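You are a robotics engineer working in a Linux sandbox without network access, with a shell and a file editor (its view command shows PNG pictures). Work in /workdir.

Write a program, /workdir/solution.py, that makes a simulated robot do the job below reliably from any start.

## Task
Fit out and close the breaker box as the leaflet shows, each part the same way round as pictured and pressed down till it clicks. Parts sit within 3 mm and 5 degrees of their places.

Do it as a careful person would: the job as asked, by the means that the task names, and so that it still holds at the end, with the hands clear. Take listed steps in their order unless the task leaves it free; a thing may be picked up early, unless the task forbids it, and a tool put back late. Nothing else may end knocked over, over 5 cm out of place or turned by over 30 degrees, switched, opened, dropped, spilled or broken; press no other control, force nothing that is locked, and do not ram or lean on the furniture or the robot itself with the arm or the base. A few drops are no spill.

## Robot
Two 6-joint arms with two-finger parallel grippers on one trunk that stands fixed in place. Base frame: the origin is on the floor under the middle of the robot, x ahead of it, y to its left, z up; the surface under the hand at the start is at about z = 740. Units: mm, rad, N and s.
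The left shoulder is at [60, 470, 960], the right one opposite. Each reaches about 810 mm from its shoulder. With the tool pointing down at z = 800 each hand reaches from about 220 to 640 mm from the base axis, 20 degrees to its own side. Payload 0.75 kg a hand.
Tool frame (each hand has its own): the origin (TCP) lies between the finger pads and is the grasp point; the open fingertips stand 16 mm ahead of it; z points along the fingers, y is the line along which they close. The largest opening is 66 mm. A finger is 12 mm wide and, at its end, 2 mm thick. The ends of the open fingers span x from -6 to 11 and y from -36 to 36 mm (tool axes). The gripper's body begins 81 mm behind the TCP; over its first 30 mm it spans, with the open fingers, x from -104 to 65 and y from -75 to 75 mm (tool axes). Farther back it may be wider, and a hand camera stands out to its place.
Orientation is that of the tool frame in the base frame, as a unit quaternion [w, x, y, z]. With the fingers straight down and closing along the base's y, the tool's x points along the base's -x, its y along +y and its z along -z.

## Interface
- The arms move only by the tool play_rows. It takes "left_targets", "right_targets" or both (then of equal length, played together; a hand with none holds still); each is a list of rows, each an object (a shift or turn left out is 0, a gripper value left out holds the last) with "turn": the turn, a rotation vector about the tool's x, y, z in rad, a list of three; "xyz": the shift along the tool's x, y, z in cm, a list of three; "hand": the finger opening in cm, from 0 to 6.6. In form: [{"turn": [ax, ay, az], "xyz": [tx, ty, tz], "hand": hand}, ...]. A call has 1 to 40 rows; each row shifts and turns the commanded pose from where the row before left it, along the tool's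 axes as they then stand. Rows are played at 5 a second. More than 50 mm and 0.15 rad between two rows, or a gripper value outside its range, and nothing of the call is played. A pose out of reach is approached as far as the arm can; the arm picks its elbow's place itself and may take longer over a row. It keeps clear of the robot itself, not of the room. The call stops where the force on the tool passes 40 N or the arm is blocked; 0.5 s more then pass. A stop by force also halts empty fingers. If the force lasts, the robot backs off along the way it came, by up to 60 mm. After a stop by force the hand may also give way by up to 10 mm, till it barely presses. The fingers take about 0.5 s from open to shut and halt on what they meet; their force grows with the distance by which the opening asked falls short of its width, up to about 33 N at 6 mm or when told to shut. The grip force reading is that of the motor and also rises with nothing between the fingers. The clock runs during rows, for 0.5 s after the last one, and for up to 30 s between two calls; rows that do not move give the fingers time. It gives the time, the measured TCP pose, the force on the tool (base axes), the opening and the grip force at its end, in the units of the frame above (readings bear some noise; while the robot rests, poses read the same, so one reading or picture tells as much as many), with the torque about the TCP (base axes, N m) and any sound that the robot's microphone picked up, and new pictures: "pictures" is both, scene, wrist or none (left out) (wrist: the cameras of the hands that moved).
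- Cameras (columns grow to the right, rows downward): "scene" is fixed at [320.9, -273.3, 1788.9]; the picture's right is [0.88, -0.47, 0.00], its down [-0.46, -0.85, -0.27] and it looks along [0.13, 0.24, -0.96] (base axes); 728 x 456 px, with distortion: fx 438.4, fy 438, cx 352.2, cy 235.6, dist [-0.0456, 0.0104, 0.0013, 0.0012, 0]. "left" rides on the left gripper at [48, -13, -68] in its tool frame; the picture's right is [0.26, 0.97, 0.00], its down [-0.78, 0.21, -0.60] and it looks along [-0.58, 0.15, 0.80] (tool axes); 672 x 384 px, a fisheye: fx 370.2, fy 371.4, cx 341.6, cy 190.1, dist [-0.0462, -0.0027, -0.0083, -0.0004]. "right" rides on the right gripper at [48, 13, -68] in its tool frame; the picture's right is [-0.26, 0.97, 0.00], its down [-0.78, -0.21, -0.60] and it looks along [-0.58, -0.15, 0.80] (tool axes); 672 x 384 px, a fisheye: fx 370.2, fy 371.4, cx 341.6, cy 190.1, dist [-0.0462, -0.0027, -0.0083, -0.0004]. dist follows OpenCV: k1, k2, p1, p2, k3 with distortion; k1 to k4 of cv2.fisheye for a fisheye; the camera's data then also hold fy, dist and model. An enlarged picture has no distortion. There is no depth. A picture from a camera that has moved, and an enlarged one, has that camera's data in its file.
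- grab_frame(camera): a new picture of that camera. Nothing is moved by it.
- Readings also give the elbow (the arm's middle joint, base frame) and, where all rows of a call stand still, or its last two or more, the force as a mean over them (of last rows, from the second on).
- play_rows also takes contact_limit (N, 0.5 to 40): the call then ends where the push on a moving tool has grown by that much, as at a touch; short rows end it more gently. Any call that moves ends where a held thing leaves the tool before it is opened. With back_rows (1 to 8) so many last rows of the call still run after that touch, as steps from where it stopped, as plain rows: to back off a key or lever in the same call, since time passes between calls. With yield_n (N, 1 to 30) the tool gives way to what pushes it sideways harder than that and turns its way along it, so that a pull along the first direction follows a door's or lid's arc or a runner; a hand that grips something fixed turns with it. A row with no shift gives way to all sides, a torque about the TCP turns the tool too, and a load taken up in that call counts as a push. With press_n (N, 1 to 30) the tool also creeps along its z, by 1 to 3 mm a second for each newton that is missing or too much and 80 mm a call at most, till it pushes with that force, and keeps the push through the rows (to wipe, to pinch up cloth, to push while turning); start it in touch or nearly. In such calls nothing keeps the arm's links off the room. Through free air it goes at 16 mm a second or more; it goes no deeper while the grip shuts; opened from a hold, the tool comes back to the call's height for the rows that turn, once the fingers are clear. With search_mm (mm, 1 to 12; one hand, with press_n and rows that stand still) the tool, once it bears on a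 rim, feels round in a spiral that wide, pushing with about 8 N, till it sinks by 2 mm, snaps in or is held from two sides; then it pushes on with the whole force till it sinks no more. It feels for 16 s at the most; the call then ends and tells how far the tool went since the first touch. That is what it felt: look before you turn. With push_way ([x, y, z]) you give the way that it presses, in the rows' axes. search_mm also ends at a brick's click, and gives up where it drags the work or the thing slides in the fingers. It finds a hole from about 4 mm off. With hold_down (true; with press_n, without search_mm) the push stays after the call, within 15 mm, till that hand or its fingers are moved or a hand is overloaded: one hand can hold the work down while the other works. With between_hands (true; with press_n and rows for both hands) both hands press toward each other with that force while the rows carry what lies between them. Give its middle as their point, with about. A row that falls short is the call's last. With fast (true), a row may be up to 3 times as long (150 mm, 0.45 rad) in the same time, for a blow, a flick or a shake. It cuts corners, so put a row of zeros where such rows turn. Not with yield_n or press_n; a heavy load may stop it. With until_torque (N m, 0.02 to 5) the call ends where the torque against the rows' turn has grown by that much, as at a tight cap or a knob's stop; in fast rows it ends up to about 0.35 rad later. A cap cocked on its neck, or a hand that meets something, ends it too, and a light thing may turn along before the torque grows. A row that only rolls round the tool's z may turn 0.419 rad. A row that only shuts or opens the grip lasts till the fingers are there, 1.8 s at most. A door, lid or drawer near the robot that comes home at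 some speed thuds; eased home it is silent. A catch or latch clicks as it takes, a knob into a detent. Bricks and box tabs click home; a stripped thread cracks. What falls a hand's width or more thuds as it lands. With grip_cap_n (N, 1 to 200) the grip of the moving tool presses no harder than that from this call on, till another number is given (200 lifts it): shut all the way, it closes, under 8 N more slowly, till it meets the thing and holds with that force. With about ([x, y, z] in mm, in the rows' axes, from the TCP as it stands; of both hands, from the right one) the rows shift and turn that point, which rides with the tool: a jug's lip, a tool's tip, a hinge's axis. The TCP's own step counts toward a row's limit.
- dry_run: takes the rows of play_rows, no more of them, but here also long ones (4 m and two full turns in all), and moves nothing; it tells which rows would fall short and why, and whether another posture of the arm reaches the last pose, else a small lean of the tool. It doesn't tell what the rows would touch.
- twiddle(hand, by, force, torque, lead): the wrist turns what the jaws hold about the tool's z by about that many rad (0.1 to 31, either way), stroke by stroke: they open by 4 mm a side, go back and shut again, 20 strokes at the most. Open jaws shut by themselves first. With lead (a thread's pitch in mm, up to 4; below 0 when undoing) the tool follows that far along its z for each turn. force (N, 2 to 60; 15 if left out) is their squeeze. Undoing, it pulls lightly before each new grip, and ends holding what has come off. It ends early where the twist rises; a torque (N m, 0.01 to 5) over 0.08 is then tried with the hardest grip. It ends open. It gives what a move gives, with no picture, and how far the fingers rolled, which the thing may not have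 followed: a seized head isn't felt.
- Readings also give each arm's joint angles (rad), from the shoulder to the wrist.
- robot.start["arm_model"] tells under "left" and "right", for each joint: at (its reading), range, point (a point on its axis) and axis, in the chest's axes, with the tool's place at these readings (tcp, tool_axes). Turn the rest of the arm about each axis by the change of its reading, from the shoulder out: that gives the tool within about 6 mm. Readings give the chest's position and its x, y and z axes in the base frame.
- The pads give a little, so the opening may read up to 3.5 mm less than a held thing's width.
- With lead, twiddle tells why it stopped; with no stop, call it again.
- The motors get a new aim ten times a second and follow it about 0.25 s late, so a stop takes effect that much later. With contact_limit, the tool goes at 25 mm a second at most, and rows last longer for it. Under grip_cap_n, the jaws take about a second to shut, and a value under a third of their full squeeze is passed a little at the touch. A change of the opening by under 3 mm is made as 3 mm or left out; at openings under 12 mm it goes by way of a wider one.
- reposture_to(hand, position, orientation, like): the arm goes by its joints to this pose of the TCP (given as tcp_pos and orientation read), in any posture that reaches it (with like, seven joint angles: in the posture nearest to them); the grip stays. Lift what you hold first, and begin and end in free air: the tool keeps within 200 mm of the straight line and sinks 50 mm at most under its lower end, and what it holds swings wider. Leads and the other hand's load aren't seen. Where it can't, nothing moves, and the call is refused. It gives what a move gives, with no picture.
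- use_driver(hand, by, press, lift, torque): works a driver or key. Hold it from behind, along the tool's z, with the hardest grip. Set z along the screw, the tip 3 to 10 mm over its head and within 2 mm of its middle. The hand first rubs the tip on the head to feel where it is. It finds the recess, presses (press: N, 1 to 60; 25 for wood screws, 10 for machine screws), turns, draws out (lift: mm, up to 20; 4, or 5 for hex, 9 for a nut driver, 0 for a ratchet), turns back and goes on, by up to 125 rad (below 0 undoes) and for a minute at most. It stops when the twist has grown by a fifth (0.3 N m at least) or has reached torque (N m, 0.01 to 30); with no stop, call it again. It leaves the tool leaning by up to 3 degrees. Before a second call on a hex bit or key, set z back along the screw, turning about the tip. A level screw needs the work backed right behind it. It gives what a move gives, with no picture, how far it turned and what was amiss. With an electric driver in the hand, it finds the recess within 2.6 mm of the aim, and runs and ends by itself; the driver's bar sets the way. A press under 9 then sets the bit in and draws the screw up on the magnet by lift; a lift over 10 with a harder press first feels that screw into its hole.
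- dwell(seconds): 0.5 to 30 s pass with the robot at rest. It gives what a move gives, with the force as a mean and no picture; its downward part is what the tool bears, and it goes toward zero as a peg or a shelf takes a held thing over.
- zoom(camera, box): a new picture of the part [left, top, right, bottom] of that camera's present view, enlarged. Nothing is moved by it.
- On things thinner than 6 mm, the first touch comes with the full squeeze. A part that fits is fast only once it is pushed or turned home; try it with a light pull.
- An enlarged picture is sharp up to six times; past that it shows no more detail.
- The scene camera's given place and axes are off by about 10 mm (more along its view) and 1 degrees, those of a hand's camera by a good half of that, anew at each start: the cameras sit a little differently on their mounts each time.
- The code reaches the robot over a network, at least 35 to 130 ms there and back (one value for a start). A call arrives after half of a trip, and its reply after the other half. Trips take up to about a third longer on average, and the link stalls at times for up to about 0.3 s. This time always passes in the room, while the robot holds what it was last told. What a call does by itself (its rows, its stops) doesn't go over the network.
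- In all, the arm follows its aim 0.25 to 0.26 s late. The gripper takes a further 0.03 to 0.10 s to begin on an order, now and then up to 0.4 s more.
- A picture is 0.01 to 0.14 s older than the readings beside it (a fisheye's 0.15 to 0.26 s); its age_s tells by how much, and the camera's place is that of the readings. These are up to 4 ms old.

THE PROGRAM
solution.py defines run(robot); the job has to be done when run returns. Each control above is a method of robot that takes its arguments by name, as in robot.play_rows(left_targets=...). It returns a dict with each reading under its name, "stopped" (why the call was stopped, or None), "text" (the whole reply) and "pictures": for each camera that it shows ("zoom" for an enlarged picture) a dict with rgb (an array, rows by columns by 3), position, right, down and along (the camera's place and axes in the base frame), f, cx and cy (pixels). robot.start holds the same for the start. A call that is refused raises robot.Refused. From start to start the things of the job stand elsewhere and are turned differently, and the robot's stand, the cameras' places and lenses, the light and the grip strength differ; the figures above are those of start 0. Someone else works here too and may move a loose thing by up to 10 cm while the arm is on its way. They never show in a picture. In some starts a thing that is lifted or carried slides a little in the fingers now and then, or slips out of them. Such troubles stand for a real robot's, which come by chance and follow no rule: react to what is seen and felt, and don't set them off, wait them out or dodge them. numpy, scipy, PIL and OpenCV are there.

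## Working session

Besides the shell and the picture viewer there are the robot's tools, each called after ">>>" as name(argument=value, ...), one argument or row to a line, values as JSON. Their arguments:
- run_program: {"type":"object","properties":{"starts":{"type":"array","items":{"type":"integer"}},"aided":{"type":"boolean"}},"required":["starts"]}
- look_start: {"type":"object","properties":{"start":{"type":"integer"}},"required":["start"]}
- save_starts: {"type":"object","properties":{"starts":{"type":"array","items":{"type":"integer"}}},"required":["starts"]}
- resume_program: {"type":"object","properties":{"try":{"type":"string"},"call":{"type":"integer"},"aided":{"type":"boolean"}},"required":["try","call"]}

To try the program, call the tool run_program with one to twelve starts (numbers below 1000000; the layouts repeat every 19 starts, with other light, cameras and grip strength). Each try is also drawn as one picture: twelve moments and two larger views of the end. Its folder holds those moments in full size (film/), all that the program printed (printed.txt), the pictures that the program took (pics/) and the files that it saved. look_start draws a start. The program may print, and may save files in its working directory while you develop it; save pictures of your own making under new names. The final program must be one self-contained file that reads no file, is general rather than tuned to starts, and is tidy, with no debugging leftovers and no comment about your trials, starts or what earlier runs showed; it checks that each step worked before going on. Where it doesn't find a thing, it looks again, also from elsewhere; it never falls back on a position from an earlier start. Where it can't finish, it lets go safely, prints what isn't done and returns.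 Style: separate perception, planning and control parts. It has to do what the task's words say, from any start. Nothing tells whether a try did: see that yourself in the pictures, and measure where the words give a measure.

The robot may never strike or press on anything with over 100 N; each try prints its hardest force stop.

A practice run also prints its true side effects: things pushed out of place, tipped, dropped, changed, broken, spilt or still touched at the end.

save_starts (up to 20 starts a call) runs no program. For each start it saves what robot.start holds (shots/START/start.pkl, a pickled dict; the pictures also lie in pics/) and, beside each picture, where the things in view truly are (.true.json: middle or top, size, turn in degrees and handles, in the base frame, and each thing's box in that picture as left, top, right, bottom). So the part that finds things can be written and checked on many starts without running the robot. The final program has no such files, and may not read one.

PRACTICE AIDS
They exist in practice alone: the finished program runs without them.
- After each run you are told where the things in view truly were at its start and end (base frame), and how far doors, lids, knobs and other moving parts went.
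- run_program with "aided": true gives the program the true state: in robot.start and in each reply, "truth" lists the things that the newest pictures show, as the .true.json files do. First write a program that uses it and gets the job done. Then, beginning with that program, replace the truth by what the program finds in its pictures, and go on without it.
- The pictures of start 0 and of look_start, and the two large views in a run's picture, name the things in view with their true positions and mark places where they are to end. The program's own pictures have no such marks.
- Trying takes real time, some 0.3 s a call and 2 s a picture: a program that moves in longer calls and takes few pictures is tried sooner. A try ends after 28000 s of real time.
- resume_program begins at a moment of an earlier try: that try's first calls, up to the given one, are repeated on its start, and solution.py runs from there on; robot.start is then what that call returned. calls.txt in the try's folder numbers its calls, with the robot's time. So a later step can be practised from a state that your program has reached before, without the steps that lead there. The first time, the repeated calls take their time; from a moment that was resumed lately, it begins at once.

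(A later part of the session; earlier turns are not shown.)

>>> run_program(
  starts=[217,222,223,224,225,226,227,228,229,230,231],
  aided=true,
)

```text
start 217: the program ran to its end; ended at 1729 s after 1131 calls; force stops 0; side effects: none; picture: runs/053_start217/film.png
truly, at the start (base frame, mm): neutral bar middle [480.0, -135.0, 763.0], turned -90.0 degrees; earth bar middle [480.0, -230.0, 763.0], turned -90.0 degrees; cable entry middle [393.0, -86.0, 755.0], turned 0.0 degrees; cable entry middle [364.0, -27.0, 750.0], turned -66.0 degrees; red-lever main switch middle [686.0, 355.0, 766.0], turned -38.0 degrees; blue-lever safety switch middle [709.0, 270.0, 764.0], turned 0.0 degrees; orange-lever breaker middle [475.0, 350.0, 783.0], turned -90.0 degrees; black-lever breaker middle [475.0, 450.0, 783.0], turned -90.0 degrees; black-lever breaker middle [475.0, 300.0, 783.0], turned -90.0 degrees; green-lever breaker middle [475.0, 400.0, 783.0], turned -90.0 degrees; green-lever breaker middle [475.0, 250.0, 783.0], turned -90.0 degrees; comb busbar middle [428.0, 70.0, 763.0], turned -90.0 degrees; front cover middle [610.0, -210.0, 778.0], turned -90.0 degrees; blanking plate middle [418.0, -255.0, 754.0], turned -90.0 degrees; blanking plate middle [400.0, -361.0, 749.0], turned 91.0 degrees; breaker box board middle [540.0, 70.0, 748.0], turned -90.0 degrees
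truly, at the end (base frame, mm): neutral bar middle [655.0, 118.0, 766.0], turned -90.0 degrees; earth bar middle [655.0, 22.0, 766.0], turned -90.0 degrees; cable entry middle [520.0, 130.0, 763.0], turned 90.0 degrees; cable entry middle [521.0, 10.0, 763.0], turned -90.0 degrees; red-lever main switch middle [597.0, 151.0, 790.0], turned -90.0 degrees; blue-lever safety switch middle [597.0, 115.0, 790.0], turned -90.0 degrees; orange-lever breaker middle [597.0, 88.0, 789.0], turned -89.0 degrees; black-lever breaker middle [597.0, 70.0, 790.0], turned -90.0 degrees; black-lever breaker middle [597.0, 52.0, 790.0], turned -90.0 degrees; green-lever breaker middle [597.0, 16.0, 790.0], turned -91.0 degrees; green-lever breaker middle [597.0, 34.0, 789.0], turned -91.0 degrees; comb busbar middle [562.0, 61.0, 799.0], turned -89.0 degrees; front cover middle [597.0, 70.0, 802.0], turned -90.0 degrees; blanking plate middle [597.0, -2.0, 820.0], turned 90.0 degrees; blanking plate middle [597.0, -20.0, 820.0], turned -90.0 degrees; brown carton left bottom flap middle [433.0, -825.0, 748.0], turned to 0.0 degrees (shut 90.0, open 0.0)
truly, parts that move: brown carton left bottom flap turns from 90 (shut) to 0 (open) degrees: 0 at the start, 0 to 0 on the way, 0 at the end
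Setback: the cable entry is not where it was
The breaker box is fitted out and closed.

start 222: the program ran to its end; ended at 1583 s after 1097 calls; force stops 1, the hardest at 40 N; side effects: none; picture: runs/053_start222/film.png
truly, at the start (base frame, mm): neutral bar middle [430.0, -135.0, 763.0], turned -90.0 degrees; earth bar middle [427.0, -201.0, 754.0], turned -173.0 degrees; cable entry middle [368.0, -115.0, 757.0], turned -90.0 degrees; cable entry middle [310.0, -255.0, 747.0], turned 110.0 degrees; red-lever main switch middle [663.0, 376.0, 764.0], turned 0.0 degrees; blue-lever safety switch middle [676.0, 190.0, 762.0], turned 6.0 degrees; orange-lever breaker middle [425.0, 350.0, 783.0], turned -90.0 degrees; black-lever breaker middle [425.0, 450.0, 783.0], turned -90.0 degrees; black-lever breaker middle [425.0, 300.0, 783.0], turned -90.0 degrees; green-lever breaker middle [425.0, 400.0, 783.0], turned -90.0 degrees; green-lever breaker middle [425.0, 250.0, 783.0], turned -90.0 degrees; comb busbar middle [322.0, -129.0, 747.0], turned -89.0 degrees; front cover middle [560.0, -210.0, 778.0], turned -90.0 degrees; blanking plate middle [368.0, -255.0, 754.0], turned -90.0 degrees; blanking plate middle [368.0, -305.0, 754.0], turned -90.0 degrees; breaker box board middle [490.0, 70.0, 748.0], turned -90.0 degrees
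truly, at the end (base frame, mm): neutral bar middle [603.0, 118.0, 766.0], turned -90.0 degrees; earth bar middle [603.0, 22.0, 766.0], turned 90.0 degrees; cable entry middle [469.0, 131.0, 763.0], turned -90.0 degrees; cable entry middle [468.0, 11.0, 763.0], turned -91.0 degrees; red-lever main switch middle [546.0, 151.0, 790.0], turned -90.0 degrees; blue-lever safety switch middle [545.0, 115.0, 790.0], turned -90.0 degrees; orange-lever breaker middle [545.0, 88.0, 790.0], turned -90.0 degrees; black-lever breaker middle [545.0, 52.0, 790.0], turned -91.0 degrees; black-lever breaker middle [545.0, 70.0, 790.0], turned -90.0 degrees; green-lever breaker middle [545.0, 16.0, 790.0], turned -90.0 degrees; green-lever breaker middle [545.0, 34.0, 790.0], turned -91.0 degrees; comb busbar middle [509.0, 61.0, 799.0], turned -90.0 degrees; front cover middle [545.0, 70.0, 802.0], turned -90.0 degrees; blanking plate middle [545.0, -2.0, 820.0], turned 90.0 degrees; blanking plate middle [544.0, -20.0, 820.0], turned 89.0 degrees; brown carton left bottom flap middle [383.0, -825.0, 748.0], turned to 0.0 degrees (shut 90.0, open 0.0)
truly, parts that move: brown carton left bottom flap turns from 90 (shut) to 0 (open) degrees: 0 at the start, 0 to 0 on the way, 0 at the end
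The breaker box is fitted out and closed.

start 223: the program ran to its end; ended at 1500 s after 1021 calls; force stops 0; side effects: none; picture: runs/053_start223/film.png
truly, at the start (base frame, mm): neutral bar middle [380.0, -235.0, 763.0], turned -90.0 degrees; earth bar middle [328.0, -182.0, 754.0], turned -9.0 degrees; cable entry middle [282.0, -81.0, 755.0], turned -51.0 degrees; cable entry middle [318.0, -280.0, 757.0], turned -90.0 degrees; red-lever main switch middle [578.0, 316.0, 766.0], turned 21.0 degrees; blue-lever safety switch middle [588.0, 162.0, 766.0], turned 7.0 degrees; orange-lever breaker middle [375.0, 250.0, 783.0], turned -90.0 degrees; black-lever breaker middle [375.0, 350.0, 783.0], turned -90.0 degrees; black-lever breaker middle [375.0, 200.0, 783.0], turned -90.0 degrees; green-lever breaker middle [375.0, 300.0, 783.0], turned -90.0 degrees; green-lever breaker middle [375.0, 150.0, 783.0], turned -90.0 degrees; comb busbar middle [328.0, -30.0, 763.0], turned -90.0 degrees; front cover middle [510.0, -310.0, 778.0], turned -90.0 degrees; blanking plate middle [318.0, -355.0, 754.0], turned -90.0 degrees; blanking plate middle [343.0, -425.0, 754.0], turned 134.0 degrees; breaker box board middle [440.0, -30.0, 748.0], turned -90.0 degrees
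truly, at the end (base frame, mm): neutral bar middle [553.0, 18.0, 766.0], turned -90.0 degrees; earth bar middle [553.0, -78.0, 766.0], turned 90.0 degrees; cable entry middle [418.0, -90.0, 763.0], turned 90.0 degrees; cable entry middle [418.0, 30.0, 763.0], turned -90.0 degrees; red-lever main switch middle [495.0, 51.0, 790.0], turned -90.0 degrees; blue-lever safety switch middle [495.0, 15.0, 790.0], turned -90.0 degrees; orange-lever breaker middle [495.0, -12.0, 789.0], turned -91.0 degrees; black-lever breaker middle [495.0, -48.0, 790.0], turned -91.0 degrees; black-lever breaker middle [495.0, -30.0, 790.0], turned -90.0 degrees; green-lever breaker middle [495.0, -84.0, 790.0], turned -90.0 degrees; green-lever breaker middle [495.0, -66.0, 790.0], turned -90.0 degrees; comb busbar middle [459.0, -39.0, 799.0], turned -90.0 degrees; front cover middle [495.0, -30.0, 802.0], turned -90.0 degrees; blanking plate middle [495.0, -102.0, 820.0], turned 90.0 degrees; blanking plate middle [495.0, -120.0, 820.0], turned 90.0 degrees; red tape gun middle [454.0, -731.0, 769.0], turned 10.0 degrees
The breaker box is fitted out and closed.

start 224: the program ran to its end; ended at 1351 s after 849 calls; force stops 1, the hardest at 40 N; side effects: none; picture: runs/053_start224/film.png
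truly, at the start (base frame, mm): neutral bar middle [430.0, -185.0, 763.0], turned -90.0 degrees; earth bar middle [395.0, -244.0, 754.0], turned 7.0 degrees; cable entry middle [368.0, -165.0, 757.0], turned -90.0 degrees; cable entry middle [319.0, -247.0, 752.0], turned 39.0 degrees; red-lever main switch middle [658.0, 354.0, 764.0], turned 0.0 degrees; blue-lever safety switch middle [565.0, 235.0, 783.0], turned -90.0 degrees; orange-lever breaker middle [425.0, 300.0, 783.0], turned -90.0 degrees; black-lever breaker middle [425.0, 400.0, 783.0], turned -90.0 degrees; black-lever breaker middle [425.0, 250.0, 783.0], turned -90.0 degrees; green-lever breaker middle [425.0, 350.0, 783.0], turned -90.0 degrees; green-lever breaker middle [425.0, 200.0, 783.0], turned -90.0 degrees; comb busbar middle [378.0, 20.0, 763.0], turned -90.0 degrees; front cover middle [560.0, -260.0, 778.0], turned -90.0 degrees; blanking plate middle [368.0, -305.0, 754.0], turned -90.0 degrees; blanking plate middle [319.0, -402.0, 746.0], turned 8.0 degrees; breaker box board middle [490.0, 20.0, 748.0], turned -90.0 degrees
truly, at the end (base frame, mm): neutral bar middle [604.0, 67.0, 766.0], turned -89.0 degrees; earth bar middle [604.0, -29.0, 766.0], turned 90.0 degrees; cable entry middle [470.0, 79.0, 763.0], turned -90.0 degrees; cable entry middle [470.0, -41.0, 763.0], turned -90.0 degrees; red-lever main switch middle [546.0, 100.0, 790.0], turned -90.0 degrees; blue-lever safety switch middle [546.0, 64.0, 790.0], turned -90.0 degrees; orange-lever breaker middle [546.0, 37.0, 790.0], turned -90.0 degrees; black-lever breaker middle [546.0, 1.0, 790.0], turned -91.0 degrees; black-lever breaker middle [546.0, 19.0, 790.0], turned -90.0 degrees; green-lever breaker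 middle [546.0, -35.0, 790.0], turned -90.0 degrees; green-lever breaker middle [546.0, -17.0, 790.0], turned -90.0 degrees; comb busbar middle [511.0, 10.0, 799.0], turned -90.0 degrees; front cover middle [546.0, 19.0, 802.0], turned -90.0 degrees; blanking plate middle [546.0, -71.0, 820.0], turned 89.0 degrees; blanking plate middle [546.0, -53.0, 820.0], turned -90.0 degrees; brown carton left bottom flap middle [383.0, -875.0, 748.0], turned to 0.0 degrees (shut 90.0, open 0.0)
truly, parts that move: brown carton left bottom flap turns from 90 (shut) to 0 (open) degrees: 0 at the start, 0 to 0 on the way, 0 at the end
Setback: the main switch is not where it was
The breaker box is fitted out and closed.

start 225: the program ran to its end; ended at 2011 s after 1391 calls; force stops 0; side effects: none; picture: runs/053_start225/film.png
truly, at the start (base frame, mm): neutral bar middle [530.0, -135.0, 763.0], turned -90.0 degrees; earth bar middle [530.0, -230.0, 763.0], turned -90.0 degrees; cable entry middle [438.0, -98.0, 755.0], turned -36.0 degrees; cable entry middle [468.0, -180.0, 757.0], turned -90.0 degrees; red-lever main switch middle [738.0, 381.0, 766.0], turned -4.0 degrees; blue-lever safety switch middle [738.0, 293.0, 766.0], turned 12.0 degrees; orange-lever breaker middle [525.0, 350.0, 783.0], turned -90.0 degrees; black-lever breaker middle [525.0, 450.0, 783.0], turned -90.0 degrees; black-lever breaker middle [525.0, 300.0, 783.0], turned -90.0 degrees; green-lever breaker middle [525.0, 400.0, 783.0], turned -90.0 degrees; green-lever breaker middle [525.0, 250.0, 783.0], turned -90.0 degrees; comb busbar middle [478.0, 70.0, 763.0], turned -90.0 degrees; front cover middle [660.0, -210.0, 778.0], turned -90.0 degrees; blanking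 plate middle [468.0, -255.0, 754.0], turned -90.0 degrees; blanking plate middle [488.0, -343.0, 753.0], turned -65.0 degrees; breaker box board middle [590.0, 70.0, 748.0], turned -90.0 degrees
truly, at the end (base frame, mm): earth bar middle [704.0, 21.0, 766.0], turned 91.0 degrees; cable entry middle [570.0, 9.0, 763.0], turned 90.0 degrees; cable entry middle [570.0, 129.0, 763.0], turned -90.0 degrees; red-lever main switch middle [646.0, 150.0, 790.0], turned -90.0 degrees; blue-lever safety switch middle [646.0, 114.0, 789.0], turned -90.0 degrees; orange-lever breaker middle [646.0, 87.0, 790.0], turned -89.0 degrees; black-lever breaker middle [646.0, 51.0, 790.0], turned -90.0 degrees; black-lever breaker middle [646.0, 69.0, 789.0], turned -90.0 degrees; green-lever breaker middle [646.0, 15.0, 790.0], turned -89.0 degrees; green-lever breaker middle [646.0, 33.0, 790.0], turned -90.0 degrees; comb busbar middle [611.0, 60.0, 799.0], turned -90.0 degrees; front cover middle [646.0, 69.0, 802.0], turned -90.0 degrees; blanking plate middle [646.0, -21.0, 820.0], turned -91.0 degrees; blanking plate middle [646.0, -3.0, 820.0], turned 90.0 degrees; brown carton left bottom flap middle [483.0, -825.0, 748.0], turned to 0.0 degrees (shut 90.0, open 0.0); brown carton front bottom flap middle [479.0, -860.0, 742.0], turned to 0.0 degrees (shut 90.0, open 0.0)
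truly, parts that move: brown carton left bottom flap turns from 90 (shut) to 0 (open) degrees: 0 at the start, 0 to 0 on the way, 0 at the end; brown carton front bottom flap turns from 90 (shut) to 0 (open) degrees: 0 at the start, 0 to 0 on the way, 0 at the end
Setback: the main switch is not where it was
Setback: the left arm was stopped: stopped in row 5 (left hand): the held thing left the tool; the commanded pose is now the measured one
Setback: the blanking plate does not go home
The breaker box is fitted out and closed.

start 226: the program ran to its end; ended at 1771 s after 1210 calls; force stops 0; side effects: none; picture: runs/053_start226/film.png
truly, at the start (base frame, mm): neutral bar middle [369.0, -163.0, 750.0], turned -83.0 degrees; earth bar middle [480.0, -230.0, 763.0], turned -90.0 degrees; cable entry middle [365.0, -98.0, 751.0], turned -164.0 degrees; cable entry middle [418.0, -180.0, 757.0], turned -90.0 degrees; red-lever main switch middle [669.0, 374.0, 766.0], turned 50.0 degrees; blue-lever safety switch middle [722.0, 274.0, 763.0], turned 0.0 degrees; orange-lever breaker middle [475.0, 350.0, 783.0], turned -90.0 degrees; black-lever breaker middle [475.0, 450.0, 783.0], turned -90.0 degrees; black-lever breaker middle [475.0, 300.0, 783.0], turned -90.0 degrees; green-lever breaker middle [475.0, 400.0, 783.0], turned -90.0 degrees; green-lever breaker middle [475.0, 250.0, 783.0], turned -90.0 degrees; comb busbar middle [428.0, 70.0, 763.0], turned -90.0 degrees; front cover middle [610.0, -210.0, 778.0], turned -90.0 degrees; blanking plate middle [418.0, -255.0, 754.0], turned -90.0 degrees; blanking plate middle [424.0, -349.0, 750.0], turned 85.0 degrees; breaker box board middle [540.0, 70.0, 748.0], turned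 -90.0 degrees
truly, at the end (base frame, mm): neutral bar middle [654.0, 120.0, 766.0], turned -89.0 degrees; earth bar middle [655.0, 24.0, 766.0], turned 90.0 degrees; cable entry middle [521.0, 10.0, 763.0], turned 90.0 degrees; cable entry middle [520.0, 130.0, 763.0], turned -90.0 degrees; red-lever main switch middle [596.0, 152.0, 790.0], turned -89.0 degrees; blue-lever safety switch middle [596.0, 116.0, 790.0], turned -89.0 degrees; orange-lever breaker middle [596.0, 89.0, 790.0], turned -89.0 degrees; black-lever breaker middle [597.0, 71.0, 790.0], turned -90.0 degrees; black-lever breaker middle [597.0, 53.0, 790.0], turned -90.0 degrees; green-lever breaker middle [597.0, 17.0, 790.0], turned -90.0 degrees; green-lever breaker middle [597.0, 35.0, 790.0], turned -90.0 degrees; comb busbar middle [561.0, 62.0, 799.0], turned -89.0 degrees; front cover middle [597.0, 71.0, 802.0], turned -90.0 degrees; blanking plate middle [597.0, -1.0, 820.0], turned 90.0 degrees; blanking plate middle [597.0, -19.0, 820.0], turned -90.0 degrees; brown carton left bottom flap middle [433.0, -825.0, 748.0], turned to 0.0 degrees (shut 90.0, open 0.0)
truly, parts that move: brown carton left bottom flap turns from 90 (shut) to 0 (open) degrees: 0 at the start, 0 to 0 on the way, 0 at the end
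Setback: the left arm was stopped: stopped in row 20 (left hand): the held thing left the tool; the commanded pose is now the measured one
Setback: the blanking plate does not go home
Setback: the blanking plate does not go home
The breaker box is fitted out and closed.

start 227: the program ran to its end; ended at 1835 s after 1162 calls; force stops 1, the hardest at 40 N; side effects: none; picture: runs/053_start227/film.png
truly, at the start (base frame, mm): neutral bar middle [430.0, -185.0, 763.0], turned -90.0 degrees; earth bar middle [430.0, -280.0, 763.0], turned -90.0 degrees; cable entry middle [379.0, -141.0, 755.0], turned 128.0 degrees; cable entry middle [316.0, -141.0, 752.0], turned -36.0 degrees; red-lever main switch middle [588.0, 307.0, 766.0], turned -94.0 degrees; blue-lever safety switch middle [565.0, 235.0, 783.0], turned -90.0 degrees; orange-lever breaker middle [425.0, 300.0, 783.0], turned -90.0 degrees; black-lever breaker middle [425.0, 400.0, 783.0], turned -90.0 degrees; black-lever breaker middle [425.0, 250.0, 783.0], turned -90.0 degrees; green-lever breaker middle [425.0, 350.0, 783.0], turned -90.0 degrees; green-lever breaker middle [425.0, 200.0, 783.0], turned -90.0 degrees; comb busbar middle [378.0, 20.0, 763.0], turned -90.0 degrees; front cover middle [560.0, -260.0, 778.0], turned -90.0 degrees; blanking plate middle [368.0, -305.0, 754.0], turned -90.0 degrees; blanking plate middle [396.0, -392.0, 754.0], turned 20.0 degrees; breaker box board middle [490.0, 20.0, 748.0], turned -90.0 degrees
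truly, at the end (base frame, mm): neutral bar middle [604.0, 67.0, 766.0], turned -90.0 degrees; earth bar middle [604.0, -29.0, 766.0], turned -90.0 degrees; cable entry middle [470.0, -41.0, 763.0], turned 90.0 degrees; cable entry middle [470.0, 79.0, 763.0], turned 89.0 degrees; red-lever main switch middle [546.0, 100.0, 790.0], turned -90.0 degrees; blue-lever safety switch middle [546.0, 64.0, 789.0], turned -90.0 degrees; orange-lever breaker middle [546.0, 37.0, 789.0], turned -90.0 degrees; black-lever breaker middle [546.0, 1.0, 790.0], turned -90.0 degrees; black-lever breaker middle [546.0, 19.0, 790.0], turned -90.0 degrees; green-lever breaker middle [546.0, -35.0, 790.0], turned -90.0 degrees; green-lever breaker middle [546.0, -17.0, 790.0], turned -90.0 degrees; comb busbar middle [511.0, 10.0, 799.0], turned -90.0 degrees; front cover middle [546.0, 19.0, 802.0], turned -90.0 degrees; blanking plate middle [546.0, -53.0, 820.0], turned 90.0 degrees; blanking plate middle [546.0, -71.0, 820.0], turned -90.0 degrees; brown carton left bottom flap middle [383.0, -875.0, 748.0], turned to 0.0 degrees (shut 90.0, open 0.0)
truly, parts that move: brown carton left bottom flap turns from 90 (shut) to 0 (open) degrees: 0 at the start, 0 to 0 on the way, 0 at the end
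The breaker box is fitted out and closed.

start 228: the program ran to its end; ended at 1741 s after 1157 calls; force stops 0; side effects: none; picture: runs/053_start228/film.png
truly, at the start (base frame, mm): neutral bar middle [430.0, -235.0, 763.0], turned -90.0 degrees; earth bar middle [430.0, -330.0, 763.0], turned -90.0 degrees; cable entry middle [353.0, -189.0, 755.0], turned -87.0 degrees; cable entry middle [368.0, -280.0, 757.0], turned -90.0 degrees; red-lever main switch middle [662.0, 293.0, 764.0], turned 0.0 degrees; blue-lever safety switch middle [642.0, 190.0, 766.0], turned 5.0 degrees; orange-lever breaker middle [425.0, 250.0, 783.0], turned -90.0 degrees; black-lever breaker middle [425.0, 350.0, 783.0], turned -90.0 degrees; black-lever breaker middle [425.0, 200.0, 783.0], turned -90.0 degrees; green-lever breaker middle [425.0, 300.0, 783.0], turned -90.0 degrees; green-lever breaker middle [425.0, 150.0, 783.0], turned -90.0 degrees; comb busbar middle [389.0, -89.0, 755.0], turned 6.0 degrees; front cover middle [560.0, -310.0, 778.0], turned -90.0 degrees; blanking plate middle [434.0, -187.0, 754.0], turned 91.0 degrees; blanking plate middle [368.0, -405.0, 754.0], turned -90.0 degrees; breaker box board middle [490.0, -30.0, 748.0], turned -90.0 degrees
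truly, at the end (base frame, mm): neutral bar middle [604.0, 19.0, 766.0], turned 91.0 degrees; earth bar middle [604.0, -77.0, 766.0], turned 90.0 degrees; cable entry middle [470.0, -89.0, 763.0], turned 90.0 degrees; cable entry middle [469.0, 31.0, 763.0], turned -90.0 degrees; red-lever main switch middle [546.0, 52.0, 790.0], turned -90.0 degrees; blue-lever safety switch middle [546.0, 17.0, 790.0], turned -90.0 degrees; orange-lever breaker middle [546.0, -11.0, 790.0], turned -89.0 degrees; black-lever breaker middle [546.0, -47.0, 789.0], turned -90.0 degrees; black-lever breaker middle [546.0, -29.0, 789.0], turned -90.0 degrees; green-lever breaker middle [546.0, -83.0, 790.0], turned -91.0 degrees; green-lever breaker middle [546.0, -65.0, 790.0], turned -90.0 degrees; comb busbar middle [511.0, -38.0, 799.0], turned -89.0 degrees; front cover middle [546.0, -29.0, 802.0], turned -90.0 degrees; blanking plate middle [546.0, -119.0, 820.0], turned 90.0 degrees; blanking plate middle [546.0, -101.0, 820.0], turned 90.0 degrees; brown carton left bottom flap middle [383.0, -925.0, 748.0], turned to 0.0 degrees (shut 90.0, open 0.0)
truly, parts that move: brown carton left bottom flap turns from 90 (shut) to 0 (open) degrees: 0 at the start, 0 to 0 on the way, 0 at the end
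Setback: the left arm was stopped: stopped in row 5 (left hand): the held thing left the tool; the commanded pose is now the measured one
The breaker box is fitted out and closed.

start 229: the program ran to its end; ended at 1993 s after 1423 calls; force stops 2, the hardest at 40 N; side effects: none; picture: runs/053_start229/film.png
truly, at the start (base frame, mm): neutral bar middle [480.0, -185.0, 763.0], turned -90.0 degrees; earth bar middle [480.0, -280.0, 763.0], turned -90.0 degrees; cable entry middle [418.0, -165.0, 757.0], turned -90.0 degrees; cable entry middle [375.0, -41.0, 753.0], turned -163.0 degrees; red-lever main switch middle [615.0, 365.0, 783.0], turned -90.0 degrees; blue-lever safety switch middle [667.0, 286.0, 766.0], turned 29.0 degrees; orange-lever breaker middle [475.0, 300.0, 783.0], turned -90.0 degrees; black-lever breaker middle [475.0, 400.0, 783.0], turned -90.0 degrees; black-lever breaker middle [475.0, 250.0, 783.0], turned -90.0 degrees; green-lever breaker middle [475.0, 350.0, 783.0], turned -90.0 degrees; green-lever breaker middle [475.0, 200.0, 783.0], turned -90.0 degrees; comb busbar middle [428.0, 20.0, 763.0], turned -90.0 degrees; front cover middle [610.0, -260.0, 778.0], turned -90.0 degrees; blanking plate middle [367.0, -291.0, 746.0], turned 173.0 degrees; blanking plate middle [401.0, -365.0, 754.0], turned 41.0 degrees; breaker box board middle [540.0, 20.0, 748.0], turned -90.0 degrees
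truly, at the end (base frame, mm): neutral bar middle [652.0, 68.0, 766.0], turned -90.0 degrees; cable entry middle [518.0, 81.0, 763.0], turned -90.0 degrees; cable entry middle [518.0, -39.0, 763.0], turned -90.0 degrees; red-lever main switch middle [594.0, 102.0, 790.0], turned -90.0 degrees; blue-lever safety switch middle [594.0, 66.0, 790.0], turned -90.0 degrees; orange-lever breaker middle [594.0, 38.0, 789.0], turned -89.0 degrees; black-lever breaker middle [594.0, 3.0, 790.0], turned -90.0 degrees; black-lever breaker middle [594.0, 21.0, 790.0], turned -89.0 degrees; green-lever breaker middle [594.0, -33.0, 790.0], turned -90.0 degrees; green-lever breaker middle [594.0, -15.0, 790.0], turned -90.0 degrees; comb busbar middle [559.0, 12.0, 799.0], turned -90.0 degrees; front cover middle [594.0, 21.0, 802.0], turned -90.0 degrees; blanking plate middle [594.0, -69.0, 820.0], turned -90.0 degrees; blanking plate middle [594.0, -51.0, 820.0], turned -90.0 degrees; brown carton left bottom flap middle [433.0, -875.0, 748.0], turned to 0.0 degrees (shut 90.0, open 0.0); brown carton front bottom flap middle [429.0, -910.0, 742.0], turned to 0.0 degrees (shut 90.0, open 0.0)
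truly, parts that move: brown carton left bottom flap turns from 90 (shut) to 0 (open) degrees: 0 at the start, 0 to 0 on the way, 0 at the end; brown carton front bottom flap turns from 90 (shut) to 0 (open) degrees: 0 at the start, 0 to 0 on the way, 0 at the end
Setback: the orange breaker does not click
Setback: the orange breaker is fast in its seat
The breaker box is fitted out and closed.

start 230: the program ran to its end; ended at 1307 s after 894 calls; force stops 0; side effects: none; picture: runs/053_start230/film.png
truly, at the start (base frame, mm): neutral bar middle [331.0, -188.0, 754.0], turned -26.0 degrees; earth bar middle [380.0, -330.0, 763.0], turned -90.0 degrees; cable entry middle [343.0, -301.0, 755.0], turned 138.0 degrees; cable entry middle [286.0, -302.0, 755.0], turned 13.0 degrees; red-lever main switch middle [515.0, 315.0, 783.0], turned -90.0 degrees; blue-lever safety switch middle [612.0, 195.0, 764.0], turned 0.0 degrees; orange-lever breaker middle [375.0, 250.0, 783.0], turned -90.0 degrees; black-lever breaker middle [375.0, 350.0, 783.0], turned -90.0 degrees; black-lever breaker middle [375.0, 200.0, 783.0], turned -90.0 degrees; green-lever breaker middle [375.0, 300.0, 783.0], turned -90.0 degrees; green-lever breaker middle [375.0, 150.0, 783.0], turned -90.0 degrees; comb busbar middle [328.0, -30.0, 763.0], turned -90.0 degrees; front cover middle [510.0, -310.0, 778.0], turned -90.0 degrees; blanking plate middle [318.0, -355.0, 754.0], turned -90.0 degrees; blanking plate middle [349.0, -422.0, 754.0], turned -172.0 degrees; breaker box board middle [440.0, -30.0, 748.0], turned -90.0 degrees
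truly, at the end (base frame, mm): neutral bar middle [553.0, 18.0, 766.0], turned 90.0 degrees; earth bar middle [553.0, -78.0, 766.0], turned 90.0 degrees; cable entry middle [419.0, -89.0, 763.0], turned -90.0 degrees; cable entry middle [419.0, 31.0, 763.0], turned 90.0 degrees; red-lever main switch middle [495.0, 52.0, 790.0], turned -91.0 degrees; blue-lever safety switch middle [495.0, 16.0, 790.0], turned -91.0 degrees; orange-lever breaker middle [495.0, -11.0, 789.0], turned -90.0 degrees; black-lever breaker middle [495.0, -47.0, 790.0], turned -91.0 degrees; black-lever breaker middle [495.0, -29.0, 790.0], turned -91.0 degrees; green-lever breaker middle [495.0, -83.0, 790.0], turned -90.0 degrees; green-lever breaker middle [495.0, -65.0, 790.0], turned -90.0 degrees; comb busbar middle [460.0, -38.0, 799.0], turned -90.0 degrees; front cover middle [495.0, -29.0, 802.0], turned -90.0 degrees; blanking plate middle [495.0, -119.0, 820.0], turned 90.0 degrees; blanking plate middle [495.0, -101.0, 820.0], turned 90.0 degrees; blue work t-shirt middle [473.0, 563.0, 788.0], its own corners (two of the hem, then the upper outer ends) [[464.0, 657.0, 747.0], [492.0, 553.0, 746.0], [343.0, 643.0, 756.0], [532.0, 632.0, 745.0]], the middle of its top edge [440.0, 452.0, 748.0], 12% lying open
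The breaker box is fitted out and closed.

start 231: the program ran to its end; ended at 1581 s after 1079 calls; force stops 0; side effects: none; picture: runs/053_start231/film.png
truly, at the start (base frame, mm): neutral bar middle [321.0, -76.0, 750.0], turned -88.0 degrees; earth bar middle [430.0, -330.0, 763.0], turned -90.0 degrees; cable entry middle [368.0, -215.0, 757.0], turned -90.0 degrees; cable entry middle [424.0, -183.0, 755.0], turned 176.0 degrees; red-lever main switch middle [659.0, 320.0, 764.0], turned 0.0 degrees; blue-lever safety switch middle [667.0, 136.0, 763.0], turned 0.0 degrees; orange-lever breaker middle [425.0, 250.0, 783.0], turned -90.0 degrees; black-lever breaker middle [425.0, 350.0, 783.0], turned -90.0 degrees; black-lever breaker middle [425.0, 200.0, 783.0], turned -90.0 degrees; green-lever breaker middle [425.0, 300.0, 783.0], turned -90.0 degrees; green-lever breaker middle [425.0, 150.0, 783.0], turned -90.0 degrees; comb busbar middle [379.0, -30.0, 763.0], turned -90.0 degrees; front cover middle [560.0, -310.0, 778.0], turned -90.0 degrees; blanking plate middle [368.0, -355.0, 754.0], turned -90.0 degrees; blanking plate middle [428.0, -417.0, 754.0], turned -123.0 degrees; breaker box board middle [490.0, -30.0, 748.0], turned -90.0 degrees
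truly, at the end (base frame, mm): neutral bar middle [603.0, 19.0, 766.0], turned -90.0 degrees; earth bar middle [604.0, -77.0, 766.0], turned 90.0 degrees; cable entry middle [469.0, 30.0, 763.0], turned -90.0 degrees; cable entry middle [470.0, -90.0, 763.0], turned 91.0 degrees; red-lever main switch middle [545.0, 52.0, 789.0], turned -90.0 degrees; blue-lever safety switch middle [545.0, 16.0, 790.0], turned -90.0 degrees; orange-lever breaker middle [546.0, -11.0, 790.0], turned -89.0 degrees; black-lever breaker middle [546.0, -29.0, 790.0], turned -90.0 degrees; black-lever breaker middle [546.0, -47.0, 790.0], turned -90.0 degrees; green-lever breaker middle [546.0, -83.0, 790.0], turned -90.0 degrees; green-lever breaker middle [546.0, -65.0, 790.0], turned -90.0 degrees; comb busbar middle [510.0, -38.0, 799.0], turned -89.0 degrees; front cover middle [546.0, -29.0, 802.0], turned -90.0 degrees; blanking plate middle [546.0, -119.0, 820.0], turned 91.0 degrees; blanking plate middle [546.0, -101.0, 820.0], turned 90.0 degrees; brown carton left bottom flap middle [383.0, -925.0, 748.0], turned to 0.0 degrees (shut 90.0, open 0.0)
truly, parts that move: brown carton left bottom flap turns from 90 (shut) to 0 (open) degrees: 0 at the start, 0 to 0 on the way, 0 at the end
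Setback: the left arm was stopped: stopped in row 16 (left hand): the held thing left the tool; the commanded pose is now the measured one
Setback: the left arm was stopped: stopped in row 6 (left hand): the held thing left the tool; the commanded pose is now the measured one
Setback: the black breaker is not where it was
The breaker box is fitted out and closed.
```

```bash
cd /workdir && ls && ls -d runs/* 2>/dev/null | tail -15; wc -l src/*.py; cat mkfinal.py
```

```text
armfit.py
armfit0.py
armfit1.py
ba.py
ba2.py
bak
base0.py
dev.py
ed.py
exp0.py
fake.py
fitfric.py
jl.py
lg.sh
lib.py
mk.sh
mkdev.sh
mkexp.sh
mkfinal.py
mont.py
old
pic.sh
pics
rp.py
runs
shots
solution.py
src
start0
t1.py
t10.py
t2.py
t3.py
t4.py
t7.py
t8.py
t9.py
tmp
util.py
runs/052_start218
runs/052_start219
runs/052_start220
runs/052_start221
runs/053_start217
runs/053_start222
runs/053_start223
runs/053_start224
runs/053_start225
runs/053_start226
runs/053_start227
runs/053_start228
runs/053_start229
runs/053_start230
runs/053_start231
   102 src/a_geometry.py
   313 src/b_models.py
   133 src/c_kinematics.py
   342 src/d_vision.py
   298 src/e_search.py
   322 src/f_scene.py
   452 src/g_plan.py
   267 src/h_arm.py
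   330 src/i_skills.py
   196 src/j_job.py
  2755 total
import ast,glob,re,sys
src=''.join(open(f).read() for f in sorted(glob.glob('/workdir/src/[a-y]_*.py')))
lines=src.split('\n'); drop=set()
def is_trace(n): return isinstance(n,ast.Call) and getattr(n.func,'id','')=='trace' or isinstance(n,ast.IfExp) and is_trace(n.body)
for n in ast.walk(ast.parse(src)):
    if isinstance(n,ast.Expr) and is_trace(n.value): drop|=set(range(n.lineno-1,n.end_lineno))
s='\n'.join(l for i,l in enumerate(lines) if i not in drop and '# DEV' not in l)
s=s.replace("        view = self.look(arm, 3)\n","        self.look(arm, 3)\n")
s=re.sub(r'\n+(# ={20,}\n# [^=\n]+\n# ={20,}\n)\n*',r'\n\n\n\1\n',s)
tree=ast.parse(s)
assert not re.search(r'(?<!np.)\btrace\(|traceback|DEV',s)
# unused names
for f in ast.walk(tree):
    if isinstance(f,ast.FunctionDef):
        st={n.id for n in ast.walk(f) if isinstance(n,ast.Name) and isinstance(n.ctx,ast.Store)}|{a.arg for a in f.args.args}
        ld={n.id for n in ast.walk(f) if isinstance(n,ast.Name) and isinstance(n.ctx,ast.Load)}
        if st-ld-{'_','self'}: print('unused in',f.name,st-ld-{'_','self'})
names=set(re.findall(r'(?:def|class) (\w+)',s))|set(re.findall(r'self\.(\w+)',s))|set(re.findall(r'\b[A-Z][A-Z_]+\b',s))
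print('used once:',[n for n in names if len(re.findall(r'\b'+n+r'\b',s))==1],'long lines:',sum(len(l)>130 for l in s.split('\n')),'lines',s.count('\n'))
open(sys.argv[1] if len(sys.argv)>1 else '/workdir/solution.py','w').write(s)
```

```bash
cd /workdir && python3 mkfinal.py && cp solution.py bak/final053.py && for r in 229 225 226; do echo "--- $r"; grep -E "=====|SETBACK|CRASH|FLIPPED" runs/053_start$r/log.txt | cut -c1-170; done
```

```text
used once: ['MORPH_CLOSE', 'run', '__dict__', 'INTER_LINEAR', 'BORDER_REPLICATE', 'CC_STAT_AREA', '__len__'] long lines: 0 lines 2714
--- 229
64 ===== t=102 real=137 cpu=23 mem=260 cable entry
129 ===== t=193 real=238 cpu=28 mem=260 cable entry
301 ===== t=431 real=522 cpu=40 mem=260 neutral bar
389 ===== t=585 real=686 cpu=45 mem=260 earth bar
456 ===== t=681 real=781 cpu=49 mem=260 main switch
496 ===== t=739 real=847 cpu=52 mem=260 safety switch
603 ===== t=879 real=1003 cpu=59 mem=260 orange breaker
768 SETBACK the orange breaker does not click 
799 SETBACK the orange breaker is fast in its seat 
873 ===== t=1158 real=1348 cpu=68 mem=260 black breaker
988 ===== t=1287 real=1599 cpu=77 mem=260 black breaker
1085 ===== t=1423 real=1747 cpu=83 mem=260 green breaker
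1154 ===== t=1554 real=1889 cpu=88 mem=260 green breaker
1224 ===== t=1674 real=2014 cpu=93 mem=260 busbar
1258 ===== t=1729 real=2066 cpu=96 mem=260 cover
1317 ===== t=1823 real=2149 cpu=100 mem=260 blanking plate
1356 ===== t=1884 real=2204 cpu=102 mem=260 blanking plate
1392 ===== t=1933 real=2254 cpu=105 mem=260 nest
--- 225
68 ===== t=101 real=145 cpu=23 mem=247 cable entry
138 ===== t=205 real=261 cpu=29 mem=247 cable entry
335 ===== t=521 real=622 cpu=43 mem=247 neutral bar
374 ===== t=579 real=689 cpu=44 mem=247 earth bar
547 ===== t=860 real=966 cpu=56 mem=247 main switch
602 SETBACK the main switch is not where it was 
712 ===== t=1102 real=1217 cpu=67 mem=247 safety switch
827 ===== t=1278 real=1417 cpu=74 mem=247 orange breaker
863 ===== t=1319 real=1478 cpu=77 mem=247 black breaker
928 ===== t=1382 real=1577 cpu=81 mem=247 black breaker
975 SETBACK the left arm was stopped: stopped in row 5 (left hand): the held thing left the tool; the commanded pose is now the measured one 
1025 ===== t=1497 real=1712 cpu=88 mem=247 green breaker
1063 ===== t=1545 real=1769 cpu=90 mem=247 green breaker
1101 ===== t=1590 real=1826 cpu=94 mem=247 busbar
1159 ===== t=1662 real=1924 cpu=99 mem=247 cover
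1218 ===== t=1756 real=2023 cpu=102 mem=247 blanking plate
1261 SETBACK the blanking plate does not go home 
1322 ===== t=1905 real=2183 cpu=111 mem=247 blanking plate
1356 ===== t=1945 real=2229 cpu=115 mem=247 nest
--- 226
65 ===== t=106 real=143 cpu=24 mem=268 cable entry
132 ===== t=205 real=262 cpu=29 mem=268 cable entry
207 ===== t=330 real=395 cpu=34 mem=268 neutral bar
408 ===== t=663 real=739 cpu=47 mem=268 earth bar
442 ===== t=707 real=789 cpu=49 mem=268 main switch
487 SETBACK the left arm was stopped: stopped in row 20 (left hand): the held thing left the tool; the commanded pose is now the measured one 
540 ===== t=827 real=923 cpu=56 mem=268 safety switch
658 ===== t=990 real=1106 cpu=62 mem=268 orange breaker
694 ===== t=1031 real=1153 cpu=65 mem=268 black breaker
732 ===== t=1080 real=1208 cpu=67 mem=268 black breaker
765 ===== t=1118 real=1256 cpu=70 mem=268 green breaker
805 ===== t=1169 real=1318 cpu=73 mem=268 green breaker
841 ===== t=1214 real=1383 cpu=76 mem=268 busbar
879 ===== t=1278 real=1456 cpu=79 mem=268 cover
935 ===== t=1365 real=1542 cpu=82 mem=268 blanking plate
969 ===== t=1426 real=1603 cpu=85 mem=268 blanking plate
1011 SETBACK the blanking plate does not go home 
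1083 SETBACK the blanking plate does not go home 
1147 ===== t=1673 real=1895 cpu=103 mem=268 nest
```

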